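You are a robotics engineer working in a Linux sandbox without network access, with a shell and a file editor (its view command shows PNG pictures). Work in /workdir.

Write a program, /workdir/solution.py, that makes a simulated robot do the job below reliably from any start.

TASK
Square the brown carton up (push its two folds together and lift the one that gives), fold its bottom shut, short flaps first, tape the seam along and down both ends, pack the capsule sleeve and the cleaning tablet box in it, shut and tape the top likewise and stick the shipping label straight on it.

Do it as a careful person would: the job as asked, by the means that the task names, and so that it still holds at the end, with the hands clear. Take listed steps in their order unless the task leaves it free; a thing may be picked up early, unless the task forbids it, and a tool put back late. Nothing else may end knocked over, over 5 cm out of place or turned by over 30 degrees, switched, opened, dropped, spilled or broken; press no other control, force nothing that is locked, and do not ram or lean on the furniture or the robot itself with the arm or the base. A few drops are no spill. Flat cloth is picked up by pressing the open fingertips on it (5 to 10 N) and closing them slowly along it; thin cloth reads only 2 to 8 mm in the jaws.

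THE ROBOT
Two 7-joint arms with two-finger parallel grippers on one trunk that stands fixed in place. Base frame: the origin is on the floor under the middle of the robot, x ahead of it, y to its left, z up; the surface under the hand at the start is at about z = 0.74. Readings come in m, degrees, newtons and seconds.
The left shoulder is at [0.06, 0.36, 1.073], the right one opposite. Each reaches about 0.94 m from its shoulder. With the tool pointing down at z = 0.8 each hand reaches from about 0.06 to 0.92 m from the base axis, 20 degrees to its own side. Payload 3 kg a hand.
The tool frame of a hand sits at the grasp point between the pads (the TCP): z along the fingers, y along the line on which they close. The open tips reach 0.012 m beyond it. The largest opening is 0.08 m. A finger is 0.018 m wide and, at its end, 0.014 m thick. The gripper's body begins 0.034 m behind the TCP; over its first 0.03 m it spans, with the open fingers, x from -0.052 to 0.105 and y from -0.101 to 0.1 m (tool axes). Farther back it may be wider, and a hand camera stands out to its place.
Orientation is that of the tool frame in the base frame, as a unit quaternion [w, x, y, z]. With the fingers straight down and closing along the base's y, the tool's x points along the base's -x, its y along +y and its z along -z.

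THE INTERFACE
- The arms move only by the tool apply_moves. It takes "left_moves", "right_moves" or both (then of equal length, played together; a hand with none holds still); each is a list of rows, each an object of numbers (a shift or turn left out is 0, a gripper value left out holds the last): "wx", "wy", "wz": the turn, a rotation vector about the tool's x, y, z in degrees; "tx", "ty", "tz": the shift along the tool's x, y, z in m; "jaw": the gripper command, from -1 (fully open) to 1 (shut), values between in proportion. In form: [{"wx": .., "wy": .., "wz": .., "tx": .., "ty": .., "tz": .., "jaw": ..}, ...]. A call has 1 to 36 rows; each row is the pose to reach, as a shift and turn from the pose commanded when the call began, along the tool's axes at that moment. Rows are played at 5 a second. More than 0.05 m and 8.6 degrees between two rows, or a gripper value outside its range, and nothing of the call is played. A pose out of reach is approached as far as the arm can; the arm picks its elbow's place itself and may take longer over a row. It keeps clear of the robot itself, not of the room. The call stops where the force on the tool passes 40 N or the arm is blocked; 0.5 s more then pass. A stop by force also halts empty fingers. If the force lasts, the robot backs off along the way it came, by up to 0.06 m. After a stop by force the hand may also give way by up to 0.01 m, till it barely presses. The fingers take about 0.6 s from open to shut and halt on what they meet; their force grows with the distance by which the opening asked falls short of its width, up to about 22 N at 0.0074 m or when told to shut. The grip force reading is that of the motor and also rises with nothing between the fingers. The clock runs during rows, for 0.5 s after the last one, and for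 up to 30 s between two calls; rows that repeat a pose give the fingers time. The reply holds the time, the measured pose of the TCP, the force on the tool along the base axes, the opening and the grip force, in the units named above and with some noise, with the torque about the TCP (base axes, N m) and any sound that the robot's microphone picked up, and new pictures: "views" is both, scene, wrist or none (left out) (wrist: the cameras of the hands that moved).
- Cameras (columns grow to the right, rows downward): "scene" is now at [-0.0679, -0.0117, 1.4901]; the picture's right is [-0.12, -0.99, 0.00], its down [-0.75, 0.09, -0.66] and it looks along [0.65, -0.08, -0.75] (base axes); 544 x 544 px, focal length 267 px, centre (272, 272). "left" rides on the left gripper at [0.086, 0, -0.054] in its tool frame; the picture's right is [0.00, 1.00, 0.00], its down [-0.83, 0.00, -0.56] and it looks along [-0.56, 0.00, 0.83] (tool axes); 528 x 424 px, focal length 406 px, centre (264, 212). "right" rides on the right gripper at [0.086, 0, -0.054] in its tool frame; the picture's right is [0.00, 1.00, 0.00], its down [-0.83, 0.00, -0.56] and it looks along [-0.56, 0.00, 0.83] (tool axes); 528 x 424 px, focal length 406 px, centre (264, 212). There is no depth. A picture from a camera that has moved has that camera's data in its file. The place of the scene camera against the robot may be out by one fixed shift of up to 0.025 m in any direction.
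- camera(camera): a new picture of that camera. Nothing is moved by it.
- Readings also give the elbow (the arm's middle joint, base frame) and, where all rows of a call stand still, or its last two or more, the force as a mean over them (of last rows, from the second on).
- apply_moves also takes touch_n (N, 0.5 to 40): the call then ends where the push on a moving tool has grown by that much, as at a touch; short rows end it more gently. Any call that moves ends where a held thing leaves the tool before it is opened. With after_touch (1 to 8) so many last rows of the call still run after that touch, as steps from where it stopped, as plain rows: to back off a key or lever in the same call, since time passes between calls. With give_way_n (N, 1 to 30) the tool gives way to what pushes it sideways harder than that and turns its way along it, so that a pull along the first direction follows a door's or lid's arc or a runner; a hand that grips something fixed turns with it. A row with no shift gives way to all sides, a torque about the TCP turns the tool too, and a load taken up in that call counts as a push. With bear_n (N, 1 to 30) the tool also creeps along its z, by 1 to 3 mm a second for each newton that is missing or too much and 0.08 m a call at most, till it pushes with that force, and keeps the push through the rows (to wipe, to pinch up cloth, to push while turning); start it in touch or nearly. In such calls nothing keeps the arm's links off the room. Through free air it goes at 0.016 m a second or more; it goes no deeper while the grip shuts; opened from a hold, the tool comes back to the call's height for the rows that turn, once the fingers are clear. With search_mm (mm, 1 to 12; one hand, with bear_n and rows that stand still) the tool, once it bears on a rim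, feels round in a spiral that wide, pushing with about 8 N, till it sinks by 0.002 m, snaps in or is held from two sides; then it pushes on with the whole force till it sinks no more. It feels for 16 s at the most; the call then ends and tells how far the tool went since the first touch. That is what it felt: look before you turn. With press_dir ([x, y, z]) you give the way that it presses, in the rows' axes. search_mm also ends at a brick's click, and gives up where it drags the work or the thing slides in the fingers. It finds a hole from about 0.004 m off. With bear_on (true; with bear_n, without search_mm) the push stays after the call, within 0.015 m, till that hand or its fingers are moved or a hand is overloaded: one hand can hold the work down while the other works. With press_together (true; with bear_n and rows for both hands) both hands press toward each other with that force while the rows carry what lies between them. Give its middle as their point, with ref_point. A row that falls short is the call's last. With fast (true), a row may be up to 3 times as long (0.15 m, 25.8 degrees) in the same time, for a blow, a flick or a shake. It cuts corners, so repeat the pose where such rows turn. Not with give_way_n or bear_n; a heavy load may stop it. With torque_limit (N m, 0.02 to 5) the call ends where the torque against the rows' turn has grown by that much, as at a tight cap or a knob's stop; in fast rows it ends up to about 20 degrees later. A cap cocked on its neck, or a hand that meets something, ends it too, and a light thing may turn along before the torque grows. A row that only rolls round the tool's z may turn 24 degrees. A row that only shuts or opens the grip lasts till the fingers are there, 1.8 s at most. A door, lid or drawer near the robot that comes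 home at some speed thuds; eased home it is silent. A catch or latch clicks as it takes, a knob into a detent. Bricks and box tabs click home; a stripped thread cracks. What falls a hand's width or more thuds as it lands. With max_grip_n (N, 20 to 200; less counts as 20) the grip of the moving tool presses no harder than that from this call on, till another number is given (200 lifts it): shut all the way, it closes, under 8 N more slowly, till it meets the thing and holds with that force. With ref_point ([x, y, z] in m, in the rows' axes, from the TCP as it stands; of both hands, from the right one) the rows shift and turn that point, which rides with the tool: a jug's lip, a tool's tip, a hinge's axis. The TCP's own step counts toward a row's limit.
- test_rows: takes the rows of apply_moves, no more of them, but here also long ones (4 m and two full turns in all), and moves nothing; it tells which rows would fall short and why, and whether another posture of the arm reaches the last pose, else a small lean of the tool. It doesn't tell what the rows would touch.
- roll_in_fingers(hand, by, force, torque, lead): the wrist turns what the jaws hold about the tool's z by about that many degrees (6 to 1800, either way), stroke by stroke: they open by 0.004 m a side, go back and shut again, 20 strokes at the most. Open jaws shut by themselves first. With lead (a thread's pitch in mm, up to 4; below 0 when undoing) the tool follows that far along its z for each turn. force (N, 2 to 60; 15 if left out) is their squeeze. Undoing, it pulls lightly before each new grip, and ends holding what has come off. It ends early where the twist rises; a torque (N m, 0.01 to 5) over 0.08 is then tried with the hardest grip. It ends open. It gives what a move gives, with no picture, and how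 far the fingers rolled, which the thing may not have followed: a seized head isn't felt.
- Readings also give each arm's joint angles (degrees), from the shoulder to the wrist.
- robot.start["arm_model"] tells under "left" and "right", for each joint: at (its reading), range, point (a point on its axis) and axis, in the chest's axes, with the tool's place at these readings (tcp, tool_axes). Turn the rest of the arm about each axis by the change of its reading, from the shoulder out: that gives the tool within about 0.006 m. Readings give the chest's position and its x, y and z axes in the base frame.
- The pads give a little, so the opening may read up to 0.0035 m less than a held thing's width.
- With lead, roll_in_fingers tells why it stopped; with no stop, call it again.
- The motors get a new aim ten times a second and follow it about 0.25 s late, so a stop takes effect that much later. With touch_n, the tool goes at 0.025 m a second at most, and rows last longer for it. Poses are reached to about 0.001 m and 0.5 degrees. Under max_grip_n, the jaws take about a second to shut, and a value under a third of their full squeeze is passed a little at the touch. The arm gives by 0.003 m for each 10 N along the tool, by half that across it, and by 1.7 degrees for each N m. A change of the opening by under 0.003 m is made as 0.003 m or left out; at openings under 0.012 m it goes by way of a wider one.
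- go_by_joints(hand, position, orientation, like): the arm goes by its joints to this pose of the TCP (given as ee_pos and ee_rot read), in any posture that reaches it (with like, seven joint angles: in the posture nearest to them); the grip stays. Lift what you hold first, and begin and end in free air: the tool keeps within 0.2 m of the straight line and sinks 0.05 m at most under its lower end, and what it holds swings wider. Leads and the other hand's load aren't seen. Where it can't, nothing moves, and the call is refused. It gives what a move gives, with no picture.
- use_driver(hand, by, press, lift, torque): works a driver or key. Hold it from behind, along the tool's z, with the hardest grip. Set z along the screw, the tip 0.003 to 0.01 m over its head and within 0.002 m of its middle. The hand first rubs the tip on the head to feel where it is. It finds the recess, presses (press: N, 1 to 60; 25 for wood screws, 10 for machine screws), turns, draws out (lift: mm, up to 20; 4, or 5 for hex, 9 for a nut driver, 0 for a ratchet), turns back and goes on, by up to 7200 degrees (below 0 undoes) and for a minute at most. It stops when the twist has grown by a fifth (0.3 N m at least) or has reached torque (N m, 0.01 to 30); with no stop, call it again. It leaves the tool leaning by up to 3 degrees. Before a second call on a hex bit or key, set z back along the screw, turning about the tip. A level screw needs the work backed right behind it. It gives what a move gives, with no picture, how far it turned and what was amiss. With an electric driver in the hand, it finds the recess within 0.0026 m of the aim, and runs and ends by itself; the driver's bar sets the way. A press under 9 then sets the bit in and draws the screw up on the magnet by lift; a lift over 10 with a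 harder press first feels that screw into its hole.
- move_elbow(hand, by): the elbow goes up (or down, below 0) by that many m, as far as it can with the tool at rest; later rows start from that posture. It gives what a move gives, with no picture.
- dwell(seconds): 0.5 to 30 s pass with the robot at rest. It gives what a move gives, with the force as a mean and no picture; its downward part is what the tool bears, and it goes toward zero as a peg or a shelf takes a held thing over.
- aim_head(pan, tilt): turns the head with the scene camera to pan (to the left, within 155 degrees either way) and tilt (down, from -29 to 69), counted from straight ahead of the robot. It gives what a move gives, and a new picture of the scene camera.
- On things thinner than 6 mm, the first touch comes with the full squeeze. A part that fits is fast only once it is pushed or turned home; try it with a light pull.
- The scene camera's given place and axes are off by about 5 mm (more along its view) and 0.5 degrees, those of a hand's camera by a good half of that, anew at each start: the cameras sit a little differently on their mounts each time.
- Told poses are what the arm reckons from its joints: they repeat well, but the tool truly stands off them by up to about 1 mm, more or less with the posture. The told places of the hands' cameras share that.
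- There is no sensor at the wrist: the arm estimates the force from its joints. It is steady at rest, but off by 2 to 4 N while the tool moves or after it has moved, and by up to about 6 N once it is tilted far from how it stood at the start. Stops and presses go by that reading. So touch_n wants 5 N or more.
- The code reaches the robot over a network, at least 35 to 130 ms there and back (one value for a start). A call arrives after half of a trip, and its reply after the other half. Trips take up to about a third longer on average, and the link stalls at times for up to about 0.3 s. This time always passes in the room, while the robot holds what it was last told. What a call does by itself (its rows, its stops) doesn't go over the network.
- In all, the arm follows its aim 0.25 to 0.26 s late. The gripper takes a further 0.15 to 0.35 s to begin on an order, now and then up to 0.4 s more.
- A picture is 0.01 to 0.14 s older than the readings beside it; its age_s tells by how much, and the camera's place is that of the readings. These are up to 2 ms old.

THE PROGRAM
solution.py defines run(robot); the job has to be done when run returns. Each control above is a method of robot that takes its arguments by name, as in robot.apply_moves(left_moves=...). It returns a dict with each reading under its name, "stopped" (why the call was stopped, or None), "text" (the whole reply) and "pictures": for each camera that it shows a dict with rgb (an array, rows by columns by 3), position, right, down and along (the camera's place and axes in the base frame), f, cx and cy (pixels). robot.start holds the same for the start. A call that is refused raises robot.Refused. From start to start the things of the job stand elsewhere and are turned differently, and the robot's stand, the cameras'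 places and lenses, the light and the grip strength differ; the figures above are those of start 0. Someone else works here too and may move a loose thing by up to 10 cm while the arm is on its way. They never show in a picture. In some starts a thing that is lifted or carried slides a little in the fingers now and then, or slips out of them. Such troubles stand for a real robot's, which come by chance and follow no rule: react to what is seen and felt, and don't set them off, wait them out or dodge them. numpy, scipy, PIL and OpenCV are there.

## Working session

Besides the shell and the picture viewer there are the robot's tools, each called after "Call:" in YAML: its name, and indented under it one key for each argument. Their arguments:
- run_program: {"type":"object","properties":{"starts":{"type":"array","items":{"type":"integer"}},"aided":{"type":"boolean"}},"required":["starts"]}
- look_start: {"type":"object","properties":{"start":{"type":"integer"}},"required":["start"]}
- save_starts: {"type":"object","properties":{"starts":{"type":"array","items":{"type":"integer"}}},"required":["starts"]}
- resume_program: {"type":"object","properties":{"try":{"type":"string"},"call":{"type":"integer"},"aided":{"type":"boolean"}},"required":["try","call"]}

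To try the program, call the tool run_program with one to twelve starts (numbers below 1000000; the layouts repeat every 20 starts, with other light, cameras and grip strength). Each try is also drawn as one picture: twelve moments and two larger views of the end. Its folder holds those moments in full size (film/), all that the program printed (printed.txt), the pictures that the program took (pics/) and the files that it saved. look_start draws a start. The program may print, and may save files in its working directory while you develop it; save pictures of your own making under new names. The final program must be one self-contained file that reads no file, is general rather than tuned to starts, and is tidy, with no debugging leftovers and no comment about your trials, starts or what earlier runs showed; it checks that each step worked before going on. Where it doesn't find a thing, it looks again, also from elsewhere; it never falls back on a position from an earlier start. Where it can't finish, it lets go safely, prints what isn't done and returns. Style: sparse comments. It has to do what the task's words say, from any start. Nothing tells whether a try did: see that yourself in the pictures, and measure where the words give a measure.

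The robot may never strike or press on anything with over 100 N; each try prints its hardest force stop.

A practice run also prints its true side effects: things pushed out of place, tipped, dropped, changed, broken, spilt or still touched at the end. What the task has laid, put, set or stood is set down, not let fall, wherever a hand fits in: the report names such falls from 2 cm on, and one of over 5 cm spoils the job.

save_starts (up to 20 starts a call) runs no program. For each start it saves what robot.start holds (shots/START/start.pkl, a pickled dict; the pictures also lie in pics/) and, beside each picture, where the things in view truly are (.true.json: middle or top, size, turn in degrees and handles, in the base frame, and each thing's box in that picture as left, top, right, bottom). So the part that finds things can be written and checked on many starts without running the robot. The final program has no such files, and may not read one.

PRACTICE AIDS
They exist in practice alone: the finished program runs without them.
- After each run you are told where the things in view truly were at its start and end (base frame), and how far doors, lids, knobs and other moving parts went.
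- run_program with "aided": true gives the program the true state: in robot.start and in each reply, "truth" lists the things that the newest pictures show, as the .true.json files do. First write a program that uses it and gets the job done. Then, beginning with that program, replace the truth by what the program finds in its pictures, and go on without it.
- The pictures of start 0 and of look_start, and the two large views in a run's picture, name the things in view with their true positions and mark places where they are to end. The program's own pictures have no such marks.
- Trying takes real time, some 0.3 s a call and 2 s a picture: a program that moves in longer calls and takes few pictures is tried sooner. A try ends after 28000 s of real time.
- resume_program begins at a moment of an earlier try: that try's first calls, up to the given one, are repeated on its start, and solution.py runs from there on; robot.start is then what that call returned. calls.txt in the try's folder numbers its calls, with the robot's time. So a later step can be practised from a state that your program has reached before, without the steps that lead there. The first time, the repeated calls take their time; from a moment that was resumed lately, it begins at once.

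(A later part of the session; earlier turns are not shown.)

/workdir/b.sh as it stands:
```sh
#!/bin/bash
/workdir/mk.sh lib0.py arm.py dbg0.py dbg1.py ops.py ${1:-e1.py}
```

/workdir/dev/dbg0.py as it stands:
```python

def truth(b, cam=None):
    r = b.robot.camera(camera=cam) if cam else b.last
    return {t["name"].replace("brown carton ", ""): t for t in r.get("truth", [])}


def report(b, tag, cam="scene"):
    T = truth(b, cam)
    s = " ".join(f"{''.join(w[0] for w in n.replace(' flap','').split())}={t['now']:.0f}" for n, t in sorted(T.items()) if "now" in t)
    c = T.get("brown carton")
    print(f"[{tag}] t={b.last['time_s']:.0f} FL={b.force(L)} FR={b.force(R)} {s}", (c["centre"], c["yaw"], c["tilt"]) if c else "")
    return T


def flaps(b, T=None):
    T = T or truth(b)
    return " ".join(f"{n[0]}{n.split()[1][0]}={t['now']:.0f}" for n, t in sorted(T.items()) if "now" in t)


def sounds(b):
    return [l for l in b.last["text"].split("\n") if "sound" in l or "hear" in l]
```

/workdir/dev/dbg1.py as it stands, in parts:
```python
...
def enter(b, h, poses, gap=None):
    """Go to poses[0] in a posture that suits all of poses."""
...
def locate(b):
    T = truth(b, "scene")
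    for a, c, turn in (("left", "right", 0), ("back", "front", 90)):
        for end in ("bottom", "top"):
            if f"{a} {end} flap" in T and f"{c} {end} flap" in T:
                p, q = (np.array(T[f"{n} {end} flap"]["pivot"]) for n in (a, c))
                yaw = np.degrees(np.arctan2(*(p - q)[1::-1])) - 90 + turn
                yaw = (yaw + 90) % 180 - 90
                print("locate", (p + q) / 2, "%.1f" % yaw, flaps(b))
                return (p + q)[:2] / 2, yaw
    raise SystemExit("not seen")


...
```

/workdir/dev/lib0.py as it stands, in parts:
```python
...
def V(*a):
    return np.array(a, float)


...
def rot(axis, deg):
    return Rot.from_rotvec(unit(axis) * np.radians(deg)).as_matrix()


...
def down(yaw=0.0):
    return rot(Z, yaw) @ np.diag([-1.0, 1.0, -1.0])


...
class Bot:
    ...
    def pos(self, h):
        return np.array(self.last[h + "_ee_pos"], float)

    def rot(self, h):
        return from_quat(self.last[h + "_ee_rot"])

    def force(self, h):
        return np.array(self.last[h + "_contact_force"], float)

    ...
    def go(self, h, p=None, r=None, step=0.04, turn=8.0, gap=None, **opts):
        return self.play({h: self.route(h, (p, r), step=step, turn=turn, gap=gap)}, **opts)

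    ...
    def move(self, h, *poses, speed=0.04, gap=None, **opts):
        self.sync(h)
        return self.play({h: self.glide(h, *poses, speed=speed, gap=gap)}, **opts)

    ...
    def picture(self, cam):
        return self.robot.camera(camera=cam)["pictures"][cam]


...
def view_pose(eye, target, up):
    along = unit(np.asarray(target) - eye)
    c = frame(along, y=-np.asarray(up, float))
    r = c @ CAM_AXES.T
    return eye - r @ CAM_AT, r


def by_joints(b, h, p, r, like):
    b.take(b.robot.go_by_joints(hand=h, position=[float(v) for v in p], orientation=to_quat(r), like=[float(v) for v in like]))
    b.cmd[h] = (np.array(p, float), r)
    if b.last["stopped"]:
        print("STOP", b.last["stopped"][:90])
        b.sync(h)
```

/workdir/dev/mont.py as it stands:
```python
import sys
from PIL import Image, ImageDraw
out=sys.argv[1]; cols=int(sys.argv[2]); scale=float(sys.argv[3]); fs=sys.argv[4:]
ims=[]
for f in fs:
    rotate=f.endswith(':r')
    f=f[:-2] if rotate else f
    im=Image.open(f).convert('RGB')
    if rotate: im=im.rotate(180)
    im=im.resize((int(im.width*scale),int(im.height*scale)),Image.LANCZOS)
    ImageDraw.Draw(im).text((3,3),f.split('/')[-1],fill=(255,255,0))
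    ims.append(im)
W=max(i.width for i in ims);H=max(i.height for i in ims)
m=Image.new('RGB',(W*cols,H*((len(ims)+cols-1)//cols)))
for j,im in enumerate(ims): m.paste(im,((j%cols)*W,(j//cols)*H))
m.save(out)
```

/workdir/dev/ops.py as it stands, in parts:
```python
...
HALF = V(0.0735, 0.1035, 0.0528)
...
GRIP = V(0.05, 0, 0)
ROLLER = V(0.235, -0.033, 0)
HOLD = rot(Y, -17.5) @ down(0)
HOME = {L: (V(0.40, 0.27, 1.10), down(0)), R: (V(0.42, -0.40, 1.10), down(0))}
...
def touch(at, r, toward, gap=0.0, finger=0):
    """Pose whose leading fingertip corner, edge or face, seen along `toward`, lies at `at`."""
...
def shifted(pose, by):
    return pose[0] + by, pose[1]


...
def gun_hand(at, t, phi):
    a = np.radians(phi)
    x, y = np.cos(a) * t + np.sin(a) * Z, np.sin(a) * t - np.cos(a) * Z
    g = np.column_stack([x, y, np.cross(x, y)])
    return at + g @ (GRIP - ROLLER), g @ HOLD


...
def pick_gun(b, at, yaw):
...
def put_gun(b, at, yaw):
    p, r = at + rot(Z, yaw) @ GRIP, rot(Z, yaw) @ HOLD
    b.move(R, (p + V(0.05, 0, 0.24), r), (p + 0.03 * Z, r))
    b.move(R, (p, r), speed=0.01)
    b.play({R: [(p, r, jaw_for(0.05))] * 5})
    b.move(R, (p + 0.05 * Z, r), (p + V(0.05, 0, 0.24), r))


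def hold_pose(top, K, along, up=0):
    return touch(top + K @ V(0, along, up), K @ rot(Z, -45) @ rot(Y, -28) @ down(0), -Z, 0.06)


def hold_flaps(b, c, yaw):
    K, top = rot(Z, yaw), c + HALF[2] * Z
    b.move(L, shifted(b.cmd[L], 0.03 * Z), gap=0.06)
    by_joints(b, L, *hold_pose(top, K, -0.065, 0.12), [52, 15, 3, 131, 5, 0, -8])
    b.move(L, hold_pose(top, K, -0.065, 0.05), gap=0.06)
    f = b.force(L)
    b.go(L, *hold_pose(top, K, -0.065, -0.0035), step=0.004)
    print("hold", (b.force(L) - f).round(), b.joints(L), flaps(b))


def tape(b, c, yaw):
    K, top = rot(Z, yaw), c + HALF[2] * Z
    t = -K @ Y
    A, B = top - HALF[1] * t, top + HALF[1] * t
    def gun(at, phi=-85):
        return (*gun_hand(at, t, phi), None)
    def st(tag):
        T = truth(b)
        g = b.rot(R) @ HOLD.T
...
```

Call:
resume_program:
  try: "063_start14"
  call: 194
  aided: true

```text
start 14: the program ran to its end; ended at 617 s after 37 calls; force stops 0; side effects: capsule sleeve was let fall 2 cm into its place; cleaning tablet box was let fall 2 cm into its place; picture: runs/064_start14/film.png
truly, at the start (base frame, m): capsule sleeve middle [0.65, -0.02, 0.76], turned -87.0 degrees; brown carton inside top [0.4, -0.05, 0.813], turned -90.0 degrees; cleaning tablet box middle [0.61, -0.207, 0.757], turned 77.0 degrees; shipping label middle [0.595, 0.21, 0.815], turned -90.0 degrees; long dark post middle [0.615, 0.405, 0.832], turned -90.0 degrees; label feeder middle [0.621, 0.21, 0.777], turned -90.0 degrees; long dark post middle [0.615, 0.455, 0.832], turned -90.0 degrees; short pale post middle [0.615, 0.505, 0.818], turned -90.0 degrees; brown carton back top flap middle [0.531, -0.19, 0.751], turned to 0.0 degrees (shut 90.0, open 0.0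); post rack middle [0.615, 0.48, 0.758], turned -90.0 degrees; brown carton back wall middle [0.445, -0.19, 0.751], turned to 178.0 degrees (shut 90.0, open 0.0); short pale post middle [0.615, 0.555, 0.818], turned -90.0 degrees; red tape gun middle [0.509, -0.426, 0.769], turned 10.0 degrees; brown carton back bottom flap middle [0.359, -0.19, 0.751], turned to 0.0 degrees (shut 90.0, open 0.0); brown carton front top flap middle [0.531, -0.05, 0.742], turned to 0.0 degrees (shut 90.0, open 0.0); brown carton left top flap middle [0.527, -0.02, 0.748], turned to 0.0 degrees (shut 90.0, open 0.0)
truly, at the end (base frame, m): brown carton middle [0.514, -0.131, 0.792], turned -105.0 degrees; cleaning tablet box middle [0.416, -0.119, 0.765], turned 80.0 degrees; shipping label middle [0.595, 0.21, 0.815], turned -90.0 degrees; brown carton right top flap middle [0.427, -0.176, 0.841], turned to 86.3 degrees (shut 90.0, open 0.0); red tape gun middle [0.508, -0.425, 0.769], turned 10.0 degrees; brown carton right wall middle [0.417, -0.21, 0.792], turned to 89.8 degrees (shut 90.0, open 0.0); brown carton front top flap middle [0.49, -0.124, 0.869], turned to 44.2 degrees (shut 90.0, open 0.0); long dark post middle [0.615, 0.405, 0.832], turned -90.0 degrees; brown carton back top flap middle [0.399, -0.1, 0.868], turned to 45.2 degrees (shut 90.0, open 0.0); long dark post middle [0.615, 0.455, 0.832], turned -90.0 degrees; label feeder middle [0.621, 0.21, 0.777], turned -90.0 degrees; folded orange t-shirt middle [0.521, -0.635, 0.791], turned -90.0 degrees; brown carton left top flap middle [0.462, -0.048, 0.842], turned to 86.2 degrees (shut 90.0, open 0.0); folded orange t-shirt middle [0.522, -0.64, 0.771], turned -89.0 degrees; brown carton left wall middle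 [0.471, -0.014, 0.792], turned to 89.8 degrees (shut 90.0, open 0.0); short pale post middle [0.615, 0.505, 0.818], turned -90.0 degrees
truly, parts that move: brown carton back top flap turns from 90 (shut) to 0 (open) degrees: 0 at the start, -63.3 to 90.3 on the way, 45.2 at the end; brown carton back wall turns from 90 (shut) to 0 (open) degrees: 178 at the start, 90.1 to 178 on the way, 90.2 at the end; brown carton back bottom flap turns from 90 (shut) to 0 (open) degrees: 0 at the start, 0 to 0 on the way, 0 at the end; brown carton front top flap turns from 90 (shut) to 0 (open) degrees: 0 at the start, -63.5 to 90.3 on the way, 44.2 at the end; brown carton left top flap turns from 90 (shut) to 0 (open) degrees: 0 at the start, -0.3 to 134.9 on the way, 86.2 at the end; brown carton right top flap turns from 90 (shut) to 0 (open) degrees: 0 at the start, 0 to 135.5 on the way, 86.3 at the end; brown carton right wall turns from 90 (shut) to 0 (open) degrees: 88.2 at the start, 88.2 to 89.9 on the way, 89.8 at the end; brown carton left wall turns from 90 (shut) to 0 (open) degrees: 88.2 at the start, 88.2 to 89.9 on the way, 89.8 at the end
hold [ 1. -1.  9.] [ 52.6  28.    4.1 126.6   1.   -3.   -4. ] bt=84 bw=90 ft=88 lw=90 rt=90 rw=90
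enter right rows 22 18
grip 0.022 [ -18.3   25.3   14.3  138.   118.4   -1.5 -135. ] sag -0.2 yaw -0.0 handle [-50.   1.   1.]
0.001 [-0.  5. -0.] 0.90 [ -1. 111. -51.] bt=85  sag 0.5 yaw 1.1 h []
up [-1.  1.  0.] 0.65 [  0. 110.  -1.] bt=85  sag -0.2 yaw 1.1  []
on top [-1.  1. 10.] -0.18 [-1. 67. 12.] bt=90  sag 0.2 yaw 0.1 h []
top [-0. -1.  5.] 0.38 [  0. -96.  12.] bt=90  sag -0.1 yaw 0.3  []
edge [-0. -3.  3.] -0.40 [  -0. -116.    2.] bt=90  sag -0.2 yaw 0.3  []
down [-1. -4. -0.] -0.65 [  -1. -114.  -55.] bt=90  sag -0.1 yaw -1.9 []
away [ 1.  2. -0.] -0.34 [  -2. -235.  -50.] bt=90  sag -0.7 yaw -1.5 []
locate [ 0.4445 -0.112   0.839 ] -15.1 bt=45 ft=44 lw=90 rt=86 rw=90
(array([ 0.4445, -0.112 ]), np.float64(-15.13136991165132))
enter right rows 21 21
enter left rows 21 22
```

```bash
cd /workdir; ls runs/064_start14/pics/*.png; python3 dev/mont.py pics/m.png 2 1 runs/064_start14/pics/*right.png runs/064_start14/pics/*left.png; cat runs/064_start14/calls.txt | tail -38 | tr '\n' ';'
```

```text
runs/064_start14/pics/244_scene.png
runs/064_start14/pics/277_scene.png
runs/064_start14/pics/279_right.png
runs/064_start14/pics/282_left.png
194 518.0 s camera;195 523.2 s apply_moves;196 524.5 s apply_moves;197 527.3 s go_by_joints;198 528.8 s apply_moves;199 532.2 s apply_moves;200 534.3 s apply_moves;201 536.1 s apply_moves;202 537.7 s apply_moves;203 539.9 s apply_moves;204 542.7 s apply_moves;205 549.3 s apply_moves;206 551.0 s apply_moves;207 553.8 s apply_moves;208 556.4 s apply_moves;209 558.0 s apply_moves;210 561.2 s apply_moves;211 562.9 s apply_moves;212 564.5 s apply_moves;213 570.7 s apply_moves;214 572.8 s apply_moves;215 574.0 s apply_moves;216 575.8 s apply_moves;217 578.6 s apply_moves;218 582.4 s apply_moves;219 584.5 s apply_moves;220 587.9 s apply_moves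;221 592.6 s apply_moves;222 594.2 s apply_moves;223 596.3 s apply_moves;224 598.7 s apply_moves;225 598.8 s camera;226 603.5 s apply_moves;227 603.7 s camera;228 608.1 s apply_moves;229 612.4 s apply_moves;230 612.5 s camera;231 616.7 s apply_moves;
```

View /workdir/pics/m.png

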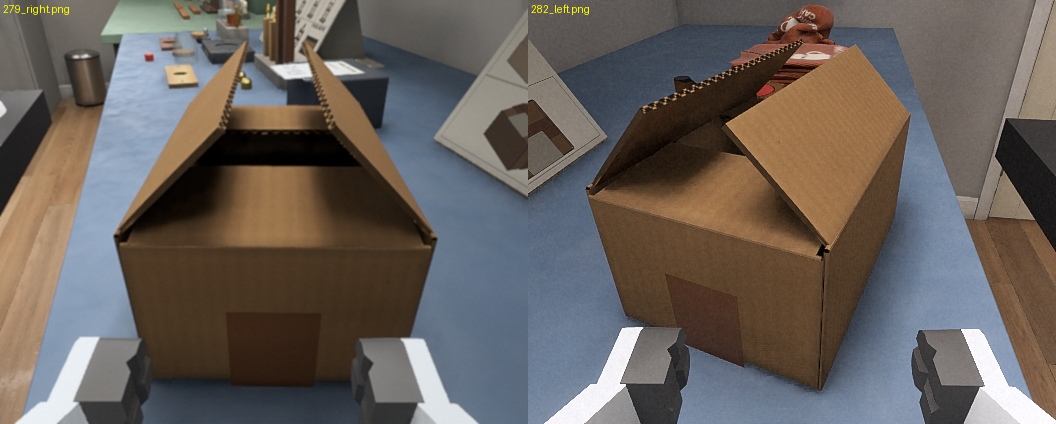

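```bash
cd /workdir/dev; cat > e2.py <<'EOF'

def run(robot):
    b = Bot(robot)
    head = V(0.417, -0.459, 0.769) + rot(Z, 10) @ V(0.225, -0.025, 0)
    for eye, up in ((V(-0.03, 0, 0.15), X), (V(-0.03, -0.12, 0.12), Z)):
        p = view_pose(head + eye, head, up)
        b.move(R, shifted(b.cmd[R], 0.05 * Z))
        enter(b, R, [p])
        b.picture(R)
EOF
../b.sh e2.py
```

```text
ok
```

Call:
resume_program:
  try: "064_start14"
  call: 231
  aided: true

```text
start 14: the program ran to its end; ended at 627 s after 6 calls; force stops 1, the hardest at 55 N; side effects: tee pile was pushed out of place; tee pile is still touched; capsule sleeve was let fall 2 cm into its place; cleaning tablet box was let fall 2 cm into its place; picture: runs/065_start14/film.png
truly, at the start (base frame, m): capsule sleeve middle [0.65, -0.02, 0.76], turned -87.0 degrees; brown carton inside top [0.4, -0.05, 0.813], turned -90.0 degrees; cleaning tablet box middle [0.61, -0.207, 0.757], turned 77.0 degrees; shipping label middle [0.595, 0.21, 0.815], turned -90.0 degrees; long dark post middle [0.615, 0.405, 0.832], turned -90.0 degrees; label feeder middle [0.621, 0.21, 0.777], turned -90.0 degrees; long dark post middle [0.615, 0.455, 0.832], turned -90.0 degrees; short pale post middle [0.615, 0.505, 0.818], turned -90.0 degrees; brown carton back top flap middle [0.531, -0.19, 0.751], turned to 0.0 degrees (shut 90.0, open 0.0); post rack middle [0.615, 0.48, 0.758], turned -90.0 degrees; brown carton back wall middle [0.445, -0.19, 0.751], turned to 178.0 degrees (shut 90.0, open 0.0); short pale post middle [0.615, 0.555, 0.818], turned -90.0 degrees; red tape gun middle [0.509, -0.426, 0.769], turned 10.0 degrees; brown carton back bottom flap middle [0.359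, -0.19, 0.751], turned to 0.0 degrees (shut 90.0, open 0.0); brown carton front top flap middle [0.531, -0.05, 0.742], turned to 0.0 degrees (shut 90.0, open 0.0); brown carton left top flap middle [0.527, -0.02, 0.748], turned to 0.0 degrees (shut 90.0, open 0.0)
truly, at the end (base frame, m): brown carton middle [0.514, -0.131, 0.792], turned -105.0 degrees; shipping label middle [0.595, 0.21, 0.815], turned -90.0 degrees; red tape gun middle [0.508, -0.425, 0.769], turned 10.0 degrees; folded orange t-shirt middle [0.521, -0.634, 0.748], turned -92.0 degrees; folded orange t-shirt middle [0.558, -0.678, 0.792], turned -89.0 degrees; folded orange t-shirt middle [0.556, -0.688, 0.761], turned -86.0 degrees; long dark post middle [0.615, 0.405, 0.832], turned -90.0 degrees; brown carton right top flap middle [0.427, -0.176, 0.841], turned to 86.3 degrees (shut 90.0, open 0.0); long dark post middle [0.615, 0.455, 0.832], turned -90.0 degrees; label feeder middle [0.621, 0.21, 0.777], turned -90.0 degrees; brown carton front top flap middle [0.49, -0.124, 0.869], turned to 44.2 degrees (shut 90.0, open 0.0); brown carton left top flap middle [0.462, -0.048, 0.842], turned to 86.2 degrees (shut 90.0, open 0.0); short pale post middle [0.615, 0.505, 0.818], turned -90.0 degrees; pale shelf middle [0.42, 0.52, 0.745], turned -90.0 degrees; brown carton back top flap middle [0.399, -0.1, 0.868], turned to 45.2 degrees (shut 90.0, open 0.0); leaflet middle [0.819, -0.12, 0.873], turned -90.0 degrees
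truly, parts that move: brown carton back top flap turns from 90 (shut) to 0 (open) degrees: 0 at the start, 0 to 90.3 on the way, 45.2 at the end; brown carton back wall turns from 90 (shut) to 0 (open) degrees: 178 at the start, 90.1 to 178 on the way, 90.2 at the end; brown carton back bottom flap turns from 90 (shut) to 0 (open) degrees: 0 at the start, 0 to 0 on the way, 0 at the end; brown carton front top flap turns from 90 (shut) to 0 (open) degrees: 0 at the start, 0 to 90.3 on the way, 44.2 at the end; brown carton left top flap turns from 90 (shut) to 0 (open) degrees: 0 at the start, 0 to 90 on the way, 86.2 at the end; brown carton right top flap turns from 90 (shut) to 0 (open) degrees: 86.1 at the start, 86.1 to 90 on the way, 86.3 at the end
enter right joints 4 > -107 -107 [ -5.  23.  -3. 130. 160.  20.  14.]
enter right rows 8 44
STOP stopped in row 11 (right hand): the force on the tool passed its limit at 55 N (the readin
```

Call:
run_program:
  starts: [14]
  aided: true

```text
start 14: the program ran to its end; ended at 11 s after 6 calls; force stops 1, the hardest at 48 N; side effects: tee pile is still touched; picture: runs/066_start14/film.png
truly, at the start (base frame, m): capsule sleeve middle [0.65, -0.02, 0.76], turned -87.0 degrees; brown carton inside top [0.4, -0.05, 0.813], turned -90.0 degrees; cleaning tablet box middle [0.61, -0.207, 0.757], turned 77.0 degrees; shipping label middle [0.595, 0.21, 0.815], turned -90.0 degrees; long dark post middle [0.615, 0.405, 0.832], turned -90.0 degrees; label feeder middle [0.621, 0.21, 0.777], turned -90.0 degrees; long dark post middle [0.615, 0.455, 0.832], turned -90.0 degrees; short pale post middle [0.615, 0.505, 0.818], turned -90.0 degrees; brown carton back top flap middle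 [0.531, -0.19, 0.751], turned to 0.0 degrees (shut 90.0, open 0.0); post rack middle [0.615, 0.48, 0.758], turned -90.0 degrees; brown carton back wall middle [0.445, -0.19, 0.751], turned to 178.0 degrees (shut 90.0, open 0.0); short pale post middle [0.615, 0.555, 0.818], turned -90.0 degrees; red tape gun middle [0.509, -0.426, 0.769], turned 10.0 degrees; brown carton back bottom flap middle [0.359, -0.19, 0.751], turned to 0.0 degrees (shut 90.0, open 0.0); brown carton front top flap middle [0.531, -0.05, 0.742], turned to 0.0 degrees (shut 90.0, open 0.0); brown carton left top flap middle [0.527, -0.02, 0.748], turned to 0.0 degrees (shut 90.0, open 0.0)
truly, at the end (base frame, m): capsule sleeve middle [0.65, -0.02, 0.76], turned -87.0 degrees; brown carton inside top [0.4, -0.05, 0.813], turned -90.0 degrees; cleaning tablet box middle [0.61, -0.207, 0.757], turned 77.0 degrees; shipping label middle [0.595, 0.21, 0.815], turned -90.0 degrees; red tape gun middle [0.509, -0.426, 0.769], turned 10.0 degrees; folded orange t-shirt middle [0.553, -0.668, 0.793], turned -92.0 degrees; folded orange t-shirt middle [0.521, -0.634, 0.748], turned -92.0 degrees; folded orange t-shirt middle [0.546, -0.672, 0.766], turned -91.0 degrees; long dark post middle [0.615, 0.405, 0.832], turned -90.0 degrees; label feeder middle [0.621, 0.21, 0.777], turned -90.0 degrees; long dark post middle [0.615, 0.455, 0.832], turned -90.0 degrees; short pale post middle [0.615, 0.505, 0.818], turned -90.0 degrees; brown carton right top flap middle [0.527, -0.22, 0.744], turned to -0.0 degrees (shut 90.0, open 0.0); post rack middle [0.615, 0.48, 0.758], turned -90.0 degrees; brown carton back top flap middle [0.531, -0.19, 0.751], turned to 0.0 degrees (shut 90.0, open 0.0); short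 pale post middle [0.615, 0.555, 0.818], turned -90.0 degrees
truly, parts that move: brown carton back top flap turns from 90 (shut) to 0 (open) degrees: 0 at the start, 0 to 0 on the way, 0 at the end; brown carton back wall turns from 90 (shut) to 0 (open) degrees: 178 at the start, 178 to 178 on the way, 178 at the end; brown carton back bottom flap turns from 90 (shut) to 0 (open) degrees: 0 at the start, 0 to 0 on the way, 0 at the end; brown carton front top flap turns from 90 (shut) to 0 (open) degrees: 0 at the start, 0 to 0 on the way, 0 at the end; brown carton left top flap turns from 90 (shut) to 0 (open) degrees: 0 at the start, 0 to 0 on the way, 0 at the end; brown carton right top flap turns from 90 (shut) to 0 (open) degrees: -0 at the start, -0 to -0 on the way, -0 at the end
enter right joints 4 > -3 -29 [ -5.  23.  -3. 130. 160.  20.  14.]
enter right rows 8 44
STOP stopped in row 11 (right hand): the force on the tool passed its limit at 48 N (the readin
```

```bash
cd /workdir; python3 dev/mont.py pics/m.png 2 1.2 $(ls runs/065_start14/pics/*right.png | tail -2) $(ls runs/066_start14/pics/*right.png | tail -2)
```

```text
(no output)
```

View /workdir/pics/m.png

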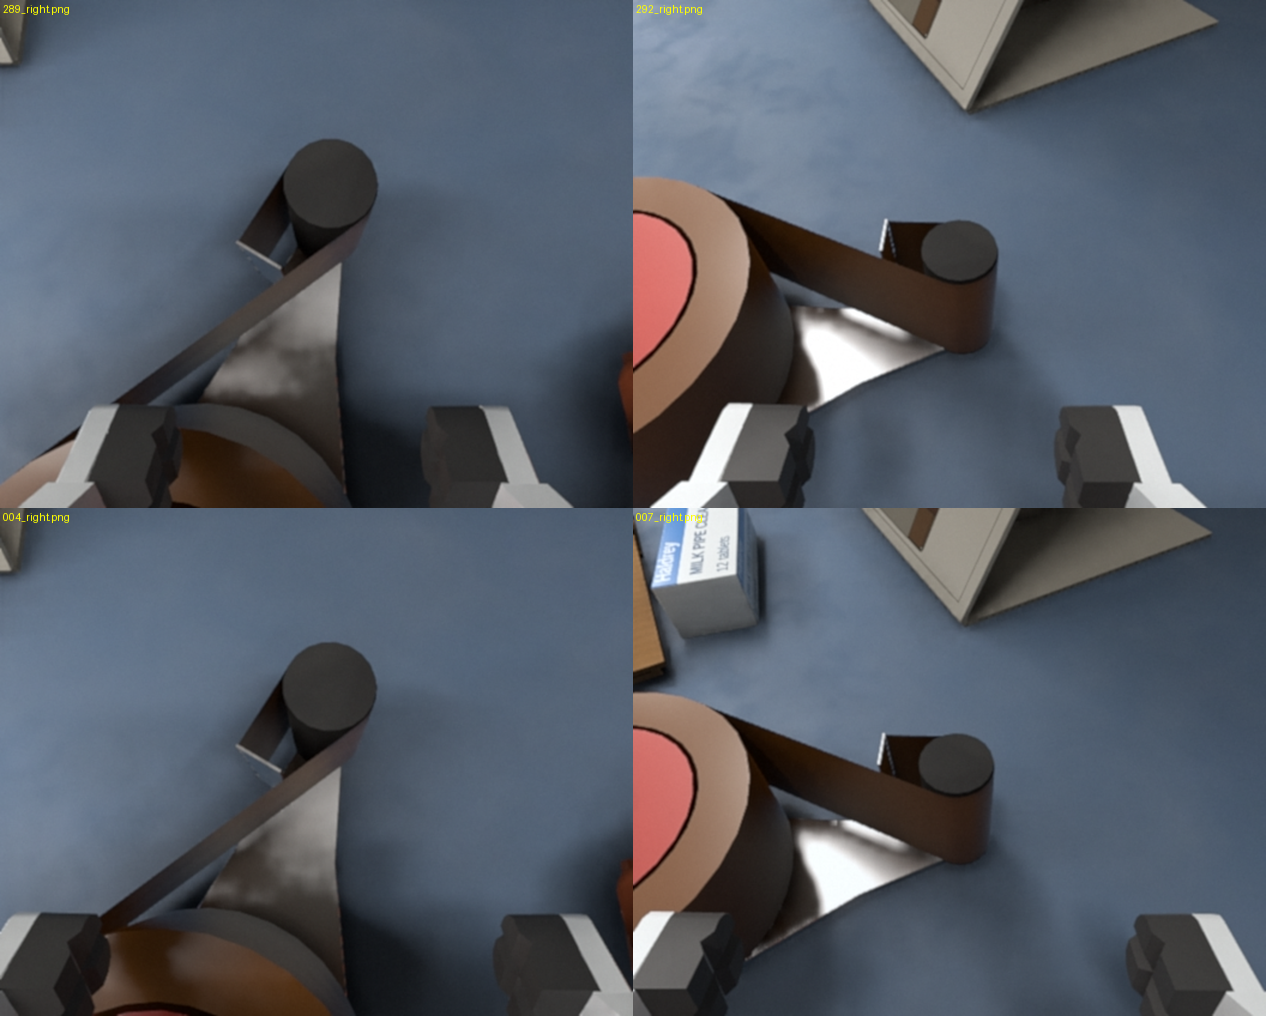

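```bash
cd /workdir/dev; cat > e1.py <<'EOF'

def run(robot):
    b = Bot(robot)
    K = rot(Z, -13.7)
    top = V(0.423, -0.105, 0.7925 + HALF[2])
    t = -K @ Y
    A, B = top - HALF[1] * t, top + HALF[1] * t
    def gun(at, phi=-85):
        return (*gun_hand(at, t, phi), None)
    def st(tag):
        T = truth(b)
        g = b.rot(R) @ HOLD.T
        roller = b.pos(R) + g @ (ROLLER - GRIP) - top
        print(tag, (K.T @ (b.force(R) - f0)).round(), "%.2f" % ((np.array(b.last["right_ft_torque"]) - m0) @ K @ X), (K.T @ roller * 1000).round(), flaps(b), (T.get("left top flap") or {}).get("pivot"), [s[-8:] for s in sounds(b)])
    f0, m0 = b.force(R), np.array(b.last["right_ft_torque"])
    print(K.T @ (b.pos(L) - hold_pose(top, K, -0.065, 0)[0]), b.force(L))
    st("start")
    b.go(L, *hold_pose(top, K, -0.065, -0.006), step=0.002)
    print(K.T @ (b.pos(L) - hold_pose(top, K, -0.065, 0)[0]), b.force(L))
    o = 0.001
    b.go(R, *gun(A - o * t - 0.042 * Z)[:2], step=0.002)
    st(o)
    for z in (-0.03, -0.015, 0):
        b.go(R, *gun(A - o * t + z * Z)[:2], step=0.004)
        st(z)
    print(b.last["text"][-500:])
EOF
../b.sh
```

```text
ok
```

Call:
resume_program:
  try: "064_start14"
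  call: 206
  aided: true

```text
start 14: the program ran to its end; ended at 560 s after 5 calls; force stops 0; side effects: order carton back top is still touched; order carton front top is still touched; tape gun is still touched; capsule sleeve was let fall 2 cm into its place; cleaning tablet box was let fall 2 cm into its place; picture: runs/067_start14/film.png
truly, at the start (base frame, m): capsule sleeve middle [0.65, -0.02, 0.76], turned -87.0 degrees; brown carton inside top [0.4, -0.05, 0.813], turned -90.0 degrees; cleaning tablet box middle [0.61, -0.207, 0.757], turned 77.0 degrees; shipping label middle [0.595, 0.21, 0.815], turned -90.0 degrees; long dark post middle [0.615, 0.405, 0.832], turned -90.0 degrees; label feeder middle [0.621, 0.21, 0.777], turned -90.0 degrees; long dark post middle [0.615, 0.455, 0.832], turned -90.0 degrees; short pale post middle [0.615, 0.505, 0.818], turned -90.0 degrees; brown carton back top flap middle [0.531, -0.19, 0.751], turned to 0.0 degrees (shut 90.0, open 0.0); post rack middle [0.615, 0.48, 0.758], turned -90.0 degrees; brown carton back wall middle [0.445, -0.19, 0.751], turned to 178.0 degrees (shut 90.0, open 0.0); short pale post middle [0.615, 0.555, 0.818], turned -90.0 degrees; red tape gun middle [0.509, -0.426, 0.769], turned 10.0 degrees; brown carton back bottom flap middle [0.359, -0.19, 0.751], turned to 0.0 degrees (shut 90.0, open 0.0); brown carton front top flap middle [0.531, -0.05, 0.742], turned to 0.0 degrees (shut 90.0, open 0.0); brown carton left top flap middle [0.527, -0.02, 0.748], turned to 0.0 degrees (shut 90.0, open 0.0)
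truly, at the end (base frame, m): brown carton middle [0.512, -0.128, 0.792], turned -104.0 degrees; shipping label middle [0.595, 0.21, 0.815], turned -90.0 degrees; brown carton right top flap middle [0.426, -0.175, 0.839], turned to 90.0 degrees (shut 90.0, open 0.0); red tape gun middle [0.464, 0.06, 0.982], turned -108.0 degrees; brown carton back top flap middle [0.407, -0.102, 0.843], turned to 90.3 degrees (shut 90.0, open 0.0); brown carton front top flap middle [0.477, -0.119, 0.843], turned to 90.3 degrees (shut 90.0, open 0.0); brown carton back wall middle [0.372, -0.093, 0.792], turned to 90.2 degrees (shut 90.0, open 0.0); brown carton left top flap middle [0.458, -0.046, 0.839], turned to 90.0 degrees (shut 90.0, open 0.0); label feeder middle [0.621, 0.21, 0.777], turned -90.0 degrees; leaflet middle [0.819, -0.12, 0.873], turned -90.0 degrees
truly, parts that move: brown carton back top flap turns from 90 (shut) to 0 (open) degrees: 0 at the start, 0 to 90.3 on the way, 90.3 at the end; brown carton back wall turns from 90 (shut) to 0 (open) degrees: 178 at the start, 90.1 to 178 on the way, 90.2 at the end; brown carton back bottom flap turns from 90 (shut) to 0 (open) degrees: 0 at the start, 0 to 0 on the way, 0 at the end; brown carton front top flap turns from 90 (shut) to 0 (open) degrees: 0 at the start, 0 to 90.3 on the way, 90.3 at the end; brown carton left top flap turns from 90 (shut) to 0 (open) degrees: 0 at the start, 0 to 90 on the way, 90 at the end; brown carton right top flap turns from 90 (shut) to 0 (open) degrees: 86.1 at the start, 86.1 to 90 on the way, 90 at the end
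[ 0.001  -0.0011  0.0017] [-0.6  0.5  7.5]
start [0. 0. 0.] 0.00 [ -1. 125. -50.] bt=85 bw=90 ft=88 lt=90 rt=90 [0.467, -0.012, 0.839] []
[ 0.0012 -0.0011 -0.0009] [ 0.5  1.5 16.2]
0.001 [-1.  5. -2.] 0.99 [ -1. 111. -43.] bt=90 bw=90 ft=90 lt=90 rt=90 [0.467, -0.012, 0.839] []
-0.03 [-1.  3. -1.] 0.66 [ -1. 110. -31.] bt=90 bw=90 ft=90 lt=90 rt=90 [0.467, -0.012, 0.839] []
-0.015 [-2.  2. -1.] 0.82 [ -1. 110. -16.] bt=90 bw=90 ft=90 lt=90 rt=90 [0.467, -0.012, 0.839] []
0 [0. 5. 1.] 0.79 [ -0. 110.  -1.] bt=90 bw=90 ft=90 lt=90 rt=90 [0.467, -0.012, 0.839] []
]
right_ee_rot: [-0.591, 0.116, 0.797, 0.045]
right_contact_force: [3.5, 4.4, -1.5]
right_ft_torque: [0.73, 0.2, -0.09]
right_finger_gap: 0.0224
right_finger_force: 27.0
right_joint angles: [-0.5, 46.8, 41.8, 81.8, 26.9, 107.8, 58.1]
right_elbow: [0.333, -0.3068, 1.2439]
right joints allow a turn about the tool's z of: [60.0, -300.0]
chest position: [-0.0001, 0.0003, 1.0729]
chest axes: [[1.0, 0.0, 0.0001], [0.0, 1.0, -0.0002], [-0.0001, 0.0002, 1.0]]
head pan, tilt: [-0.6, 39.2]
stops so far: 2
```

```bash
cd /workdir/dev; python3 - <<'EOF'
s=open('ops.py').read()
a=s.index('def hold_pose('); e=s.index('def tape(')
new='''def hold_pose(top, K, along, up=0):
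    return touch(top + K @ V(0, along, up), K @ rot(Z, -45) @ rot(Y, -28) @ down(0), -Z, 0.06)


def hold_flaps(b, c, yaw):
    K, top = rot(Z, yaw), c + HALF[2] * Z
    b.move(L, shifted(b.cmd[L], 0.03 * Z), gap=0.08)
    by_joints(b, L, *hold_pose(top, K, -0.065, 0.12), [52, 15, 3, 131, 5, 0, -8])
    b.move(L, hold_pose(top, K, -0.065, 0.055), gap=0.08)
    f = b.force(L)
    for up, gap in ((0.035, 0.08), (0.02, 0.08), (0.008, 0.06), (-0.004, 0.06)):
        b.go(L, *hold_pose(top, K, -0.065, up), step=0.004, gap=gap)
        print("hold", (K.T @ (b.force(L) - f)).round(), flaps(b), [t["pivot"] for n, t in truth(b).items() if n.startswith("left top")])


'''
open('ops.py','w').write(s[:a]+new+s[e:])
EOF
cat > e2.py <<'EOF'

def run(robot):
    b = Bot(robot)
    c, yaw = V(0.423, -0.105, 0.7925), -13.7
    b.move(R, HOME[R])
    hold_flaps(b, c, yaw)
    pick_gun(b, V(0.423, -0.458, 0.769), 10)
    c[:2], yaw = locate(b)
    tape(b, c, yaw)
    put_gun(b, V(0.417, -0.459, 0.769), 10)
    print(locate(b))
    p = view_pose(c + V(-0.05, -0.25, 0.16), c + V(0, -0.05, 0.03), Z)
    enter(b, R, [p])
    b.picture(R)
    b.move(R, HOME[R])
    p = view_pose(c + V(-0.03, 0.25, 0.16), c + V(0, 0.05, 0.03), Z)
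    enter(b, L, [p])
    b.picture(L)
    b.move(L, HOME[L])
EOF
python3 - <<'EOF'
s=open('dbg1.py').read()
s=s.replace('''    raise SystemExit("not seen")''','''    for n, s in (("left", 1), ("right", -1)):
        for end in ("bottom", "top"):
            t = T.get(f"{n} {end} flap")
            if t:
                ax = np.array(t["axis"])
                yaw = (np.degrees(np.arctan2(ax[1], ax[0])) + 90) % 180 - 90
                c = np.array(t["pivot"]) - s * 0.102 * rot(Z, yaw) @ Y
                print("locate1", c, "%.1f" % yaw, flaps(b))
                return c[:2], yaw
    raise SystemExit("not seen")''')
open('dbg1.py','w').write(s)
EOF
../b.sh e2.py
```

```text
ok
```

Call:
resume_program:
  try: "063_start14"
  call: 194
  aided: true

```text
start 14: the program ran to its end; ended at 620 s after 41 calls; force stops 0; side effects: capsule sleeve was let fall 2 cm into its place; cleaning tablet box was let fall 2 cm into its place; picture: runs/068_start14/film.png
truly, at the start (base frame, m): capsule sleeve middle [0.65, -0.02, 0.76], turned -87.0 degrees; brown carton inside top [0.4, -0.05, 0.813], turned -90.0 degrees; cleaning tablet box middle [0.61, -0.207, 0.757], turned 77.0 degrees; shipping label middle [0.595, 0.21, 0.815], turned -90.0 degrees; long dark post middle [0.615, 0.405, 0.832], turned -90.0 degrees; label feeder middle [0.621, 0.21, 0.777], turned -90.0 degrees; long dark post middle [0.615, 0.455, 0.832], turned -90.0 degrees; short pale post middle [0.615, 0.505, 0.818], turned -90.0 degrees; brown carton back top flap middle [0.531, -0.19, 0.751], turned to 0.0 degrees (shut 90.0, open 0.0); post rack middle [0.615, 0.48, 0.758], turned -90.0 degrees; brown carton back wall middle [0.445, -0.19, 0.751], turned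 to 178.0 degrees (shut 90.0, open 0.0); short pale post middle [0.615, 0.555, 0.818], turned -90.0 degrees; red tape gun middle [0.509, -0.426, 0.769], turned 10.0 degrees; brown carton back bottom flap middle [0.359, -0.19, 0.751], turned to 0.0 degrees (shut 90.0, open 0.0); brown carton front top flap middle [0.531, -0.05, 0.742], turned to 0.0 degrees (shut 90.0, open 0.0); brown carton left top flap middle [0.527, -0.02, 0.748], turned to 0.0 degrees (shut 90.0, open 0.0)
truly, at the end (base frame, m): brown carton middle [0.494, -0.12, 0.792], turned -103.0 degrees; shipping label middle [0.595, 0.21, 0.815], turned -90.0 degrees; brown carton right top flap middle [0.409, -0.168, 0.839], turned to 90.0 degrees (shut 90.0, open 0.0); red tape gun middle [0.509, -0.425, 0.769], turned 10.0 degrees; brown carton right wall middle [0.401, -0.203, 0.792], turned to 89.8 degrees (shut 90.0, open 0.0); long dark post middle [0.615, 0.405, 0.832], turned -90.0 degrees; brown carton front top flap middle [0.459, -0.112, 0.843], turned to 90.3 degrees (shut 90.0, open 0.0); long dark post middle [0.615, 0.455, 0.832], turned -90.0 degrees; label feeder middle [0.621, 0.21, 0.777], turned -90.0 degrees; folded orange t-shirt middle [0.521, -0.635, 0.791], turned -90.0 degrees; brown carton back top flap middle [0.389, -0.096, 0.843], turned to 90.3 degrees (shut 90.0, open 0.0); brown carton left top flap middle [0.439, -0.04, 0.839], turned to 90.0 degrees (shut 90.0, open 0.0); brown carton left wall middle [0.448, -0.005, 0.792], turned to 89.8 degrees (shut 90.0, open 0.0); folded orange t-shirt middle [0.522, -0.64, 0.771], turned -89.0 degrees; short pale post middle [0.615, 0.505, 0.818], turned -90.0 degrees; folded orange t-shirt middle [0.52, -0.633, 0.75], turned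 -91.0 degrees
truly, parts that move: brown carton back top flap turns from 90 (shut) to 0 (open) degrees: 0 at the start, 0 to 90.3 on the way, 90.3 at the end; brown carton back wall turns from 90 (shut) to 0 (open) degrees: 178 at the start, 90.1 to 178 on the way, 90.2 at the end; brown carton back bottom flap turns from 90 (shut) to 0 (open) degrees: 0 at the start, 0 to 90 on the way, 90 at the end; brown carton front top flap turns from 90 (shut) to 0 (open) degrees: 0 at the start, 0 to 90.3 on the way, 90.3 at the end; brown carton left top flap turns from 90 (shut) to 0 (open) degrees: 0 at the start, 0 to 90 on the way, 90 at the end; brown carton right top flap turns from 90 (shut) to 0 (open) degrees: 86.1 at the start, 86.1 to 90 on the way, 90 at the end; brown carton right wall turns from 90 (shut) to 0 (open) degrees: 89.8 at the start, 89.8 to 89.8 on the way, 89.8 at the end; brown carton left wall turns from 90 (shut) to 0 (open) degrees: 89.8 at the start, 89.8 to 89.8 on the way, 89.8 at the end
hold [-0. -1.  5.] bt=49 bw=90 ft=51 lt=87 rt=87 [[0.447, -0.006, 0.839]]
hold [1. 1. 5.] bt=61 bw=90 ft=63 lt=88 rt=88 [[0.447, -0.006, 0.839]]
hold [-1.  0.  7.] bt=75 bw=90 ft=77 lt=89 rt=89 [[0.448, -0.004, 0.839]]
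hold [-3.  3.  9.] bt=88 bw=90 ft=89 lt=90 rt=90 [[0.448, -0.004, 0.839]]
enter right rows 22 18
grip 0.022 [ -17.3   25.    13.2  138.2  119.    -1.  -135. ] sag 0.0 yaw 0.3 handle [-49.  -0.  -0.]
locate [ 0.4245 -0.103   0.839 ] -13.4 bt=89 bw=90 ft=90 lt=90 rt=90
0.001 [-1.  4.  0.] 0.65 [  0. 112. -51.] bt=89  sag 0.2 yaw 1.1 h [', rip']
up [0. 4. 1.] 0.75 [  1. 110.  -1.] bt=89  sag 0.8 yaw 1.1 h [', rip']
on top [-1.  1. 12.] -0.22 [ 0. 67. 13.] bt=90  sag 0.1 yaw 0.1 h [': rip']
top [-0. -1.  7.] 0.42 [  0. -95.  12.] bt=90  sag 0.6 yaw 0.2 h [', rip']
edge [-0. -4.  3.] -0.48 [   0. -116.    1.] bt=90  sag 0.4 yaw -0.0  [': rip']
down [ 0. -6.  2.] -0.86 [  -0. -112.  -56.] bt=90  sag -0.0 yaw -1.7 [', rip']
away [ 1.  0. -1.] -0.28 [  -2. -234.  -53.] bt=90  sag 0.8 yaw -2.3  [' snap']
locate [ 0.4245 -0.104   0.839 ] -13.4 bt=90 ft=90 lt=90 rt=90
(array([ 0.4245, -0.104 ]), np.float64(-13.353370207240985))
enter right rows 21 21
enter left rows 21 22
```

```bash
cd /workdir; tail -1 runs/068_start14/calls.txt
python3 dev/mont.py pics/m.png 2 1.2 $(ls runs/068_start14/pics/*right.png | tail -1) $(ls runs/068_start14/pics/*left.png | tail -1); ls pics | head -80 | tr '\n' ' '
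```

```text
235 619.8 s apply_moves
a.png b.png m.png m0.png m1.png map.png 
```

View /workdir/pics/m.png

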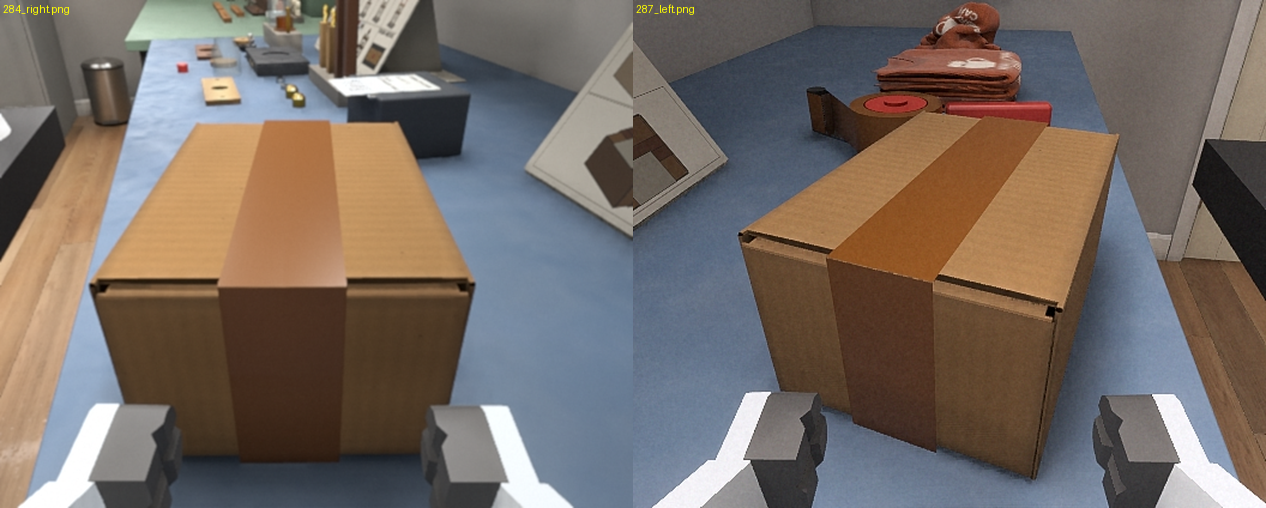

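```bash
cd /workdir/dev; cat > e2.py <<'EOF'

def run(robot):
    b = Bot(robot)
    lab = V(0.545, 0.21, 0.815)
    for eye, tg, up in ((V(-0.12, 0, 0.14), V(0.03, 0, 0), Z), (V(-0.10, 0.09, 0.07), V(0.01, 0, -0.01), Z)):
        p = view_pose(lab + eye, lab + tg, up)
        print(p[0])
        enter(b, L, [p])
        b.picture(L)
    b.move(L, shifted(b.cmd[L], 0.1 * Z), HOME[L])
    p = view_pose(V(0.56, -0.2, 1.02), V(0.79, -0.18, 0.85), Z)
    enter(b, R, [p])
    b.picture(R)
    T = truth(b, "scene")
    print([t for n, t in T.items() if "label" in n or "goal" in n])
EOF
../b.sh e2.py
```

```text
ok
```

Call:
resume_program:
  try: "068_start14"
  call: 235
  aided: true

```text
start 14: the program ran to its end; ended at 643 s after 8 calls; force stops 0; side effects: capsule sleeve was let fall 2 cm into its place; cleaning tablet box was let fall 2 cm into its place; picture: runs/069_start14/film.png
truly, at the start (base frame, m): capsule sleeve middle [0.65, -0.02, 0.76], turned -87.0 degrees; brown carton inside top [0.4, -0.05, 0.813], turned -90.0 degrees; cleaning tablet box middle [0.61, -0.207, 0.757], turned 77.0 degrees; shipping label middle [0.595, 0.21, 0.815], turned -90.0 degrees; long dark post middle [0.615, 0.405, 0.832], turned -90.0 degrees; label feeder middle [0.621, 0.21, 0.777], turned -90.0 degrees; long dark post middle [0.615, 0.455, 0.832], turned -90.0 degrees; short pale post middle [0.615, 0.505, 0.818], turned -90.0 degrees; brown carton back top flap middle [0.531, -0.19, 0.751], turned to 0.0 degrees (shut 90.0, open 0.0); post rack middle [0.615, 0.48, 0.758], turned -90.0 degrees; brown carton back wall middle [0.445, -0.19, 0.751], turned to 178.0 degrees (shut 90.0, open 0.0); short pale post middle [0.615,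 0.555, 0.818], turned -90.0 degrees; red tape gun middle [0.509, -0.426, 0.769], turned 10.0 degrees; brown carton back bottom flap middle [0.359, -0.19, 0.751], turned to 0.0 degrees (shut 90.0, open 0.0); brown carton front top flap middle [0.531, -0.05, 0.742], turned to 0.0 degrees (shut 90.0, open 0.0); brown carton left top flap middle [0.527, -0.02, 0.748], turned to 0.0 degrees (shut 90.0, open 0.0)
truly, at the end (base frame, m): shipping label middle [0.595, 0.21, 0.815], turned -90.0 degrees; brown carton front top flap middle [0.459, -0.112, 0.843], turned to 90.3 degrees (shut 90.0, open 0.0); leaflet middle [0.819, -0.12, 0.873], turned -90.0 degrees; brown carton back top flap middle [0.389, -0.096, 0.843], turned to 90.3 degrees (shut 90.0, open 0.0); red tape gun middle [0.509, -0.425, 0.769], turned 10.0 degrees; brown carton back wall middle [0.354, -0.088, 0.792], turned to 90.2 degrees (shut 90.0, open 0.0); long dark post middle [0.615, 0.405, 0.832], turned -90.0 degrees; long dark post middle [0.615, 0.455, 0.832], turned -90.0 degrees; label feeder middle [0.621, 0.21, 0.777], turned -90.0 degrees; short pale post middle [0.615, 0.505, 0.818], turned -90.0 degrees; pale shelf middle [0.42, 0.52, 0.745], turned -90.0 degrees
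truly, parts that move: brown carton back top flap turns from 90 (shut) to 0 (open) degrees: 0 at the start, 0 to 90.3 on the way, 90.3 at the end; brown carton back wall turns from 90 (shut) to 0 (open) degrees: 178 at the start, 90.1 to 178 on the way, 90.2 at the end; brown carton back bottom flap turns from 90 (shut) to 0 (open) degrees: 0 at the start, 0 to 0 on the way, 0 at the end; brown carton front top flap turns from 90 (shut) to 0 (open) degrees: 0 at the start, 0 to 90.3 on the way, 90.3 at the end; brown carton left top flap turns from 90 (shut) to 0 (open) degrees: 0 at the start, 0 to 90 on the way, 90 at the end; brown carton right top flap turns from 90 (shut) to 0 (open) degrees: 86.1 at the start, 86.1 to 90 on the way, 90 at the end
[0.4653 0.21   0.8618]
enter left joints 11 > 9 9 [  33.   14.    1.  163. -145.   79.   -2.]
[0.4923 0.2613 0.8039]
enter left joints 23 > -0 -22 [ -5.  39.  -4. 151. 132. 104.  -6.]
enter right joints 2 > -30 -110 [  20.   15.    1.  144. -162.   68.   -6.]
[{'name': 'shipping label', 'centre': [0.595, 0.21, 0.815], 'size': [0.076, 0.114, 0.0], 'yaw': -90.0, 'tilt': 0, 'foot_top_z': [0.814, 0.816]}, {'name': 'label feeder', 'centre': [0.621, 0.21, 0.777], 'size': [0.12, 0.118, 0.075], 'yaw': -90.0, 'tilt': 0, 'foot_top_z': [0.74, 0.815]}]
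```

```bash
cd /workdir; python3 dev/mont.py pics/m.png 3 1.1 $(ls runs/069_start14/pics/*left.png | tail -2) $(ls runs/069_start14/pics/*right.png | tail -1)
```

```text
(no output)
```

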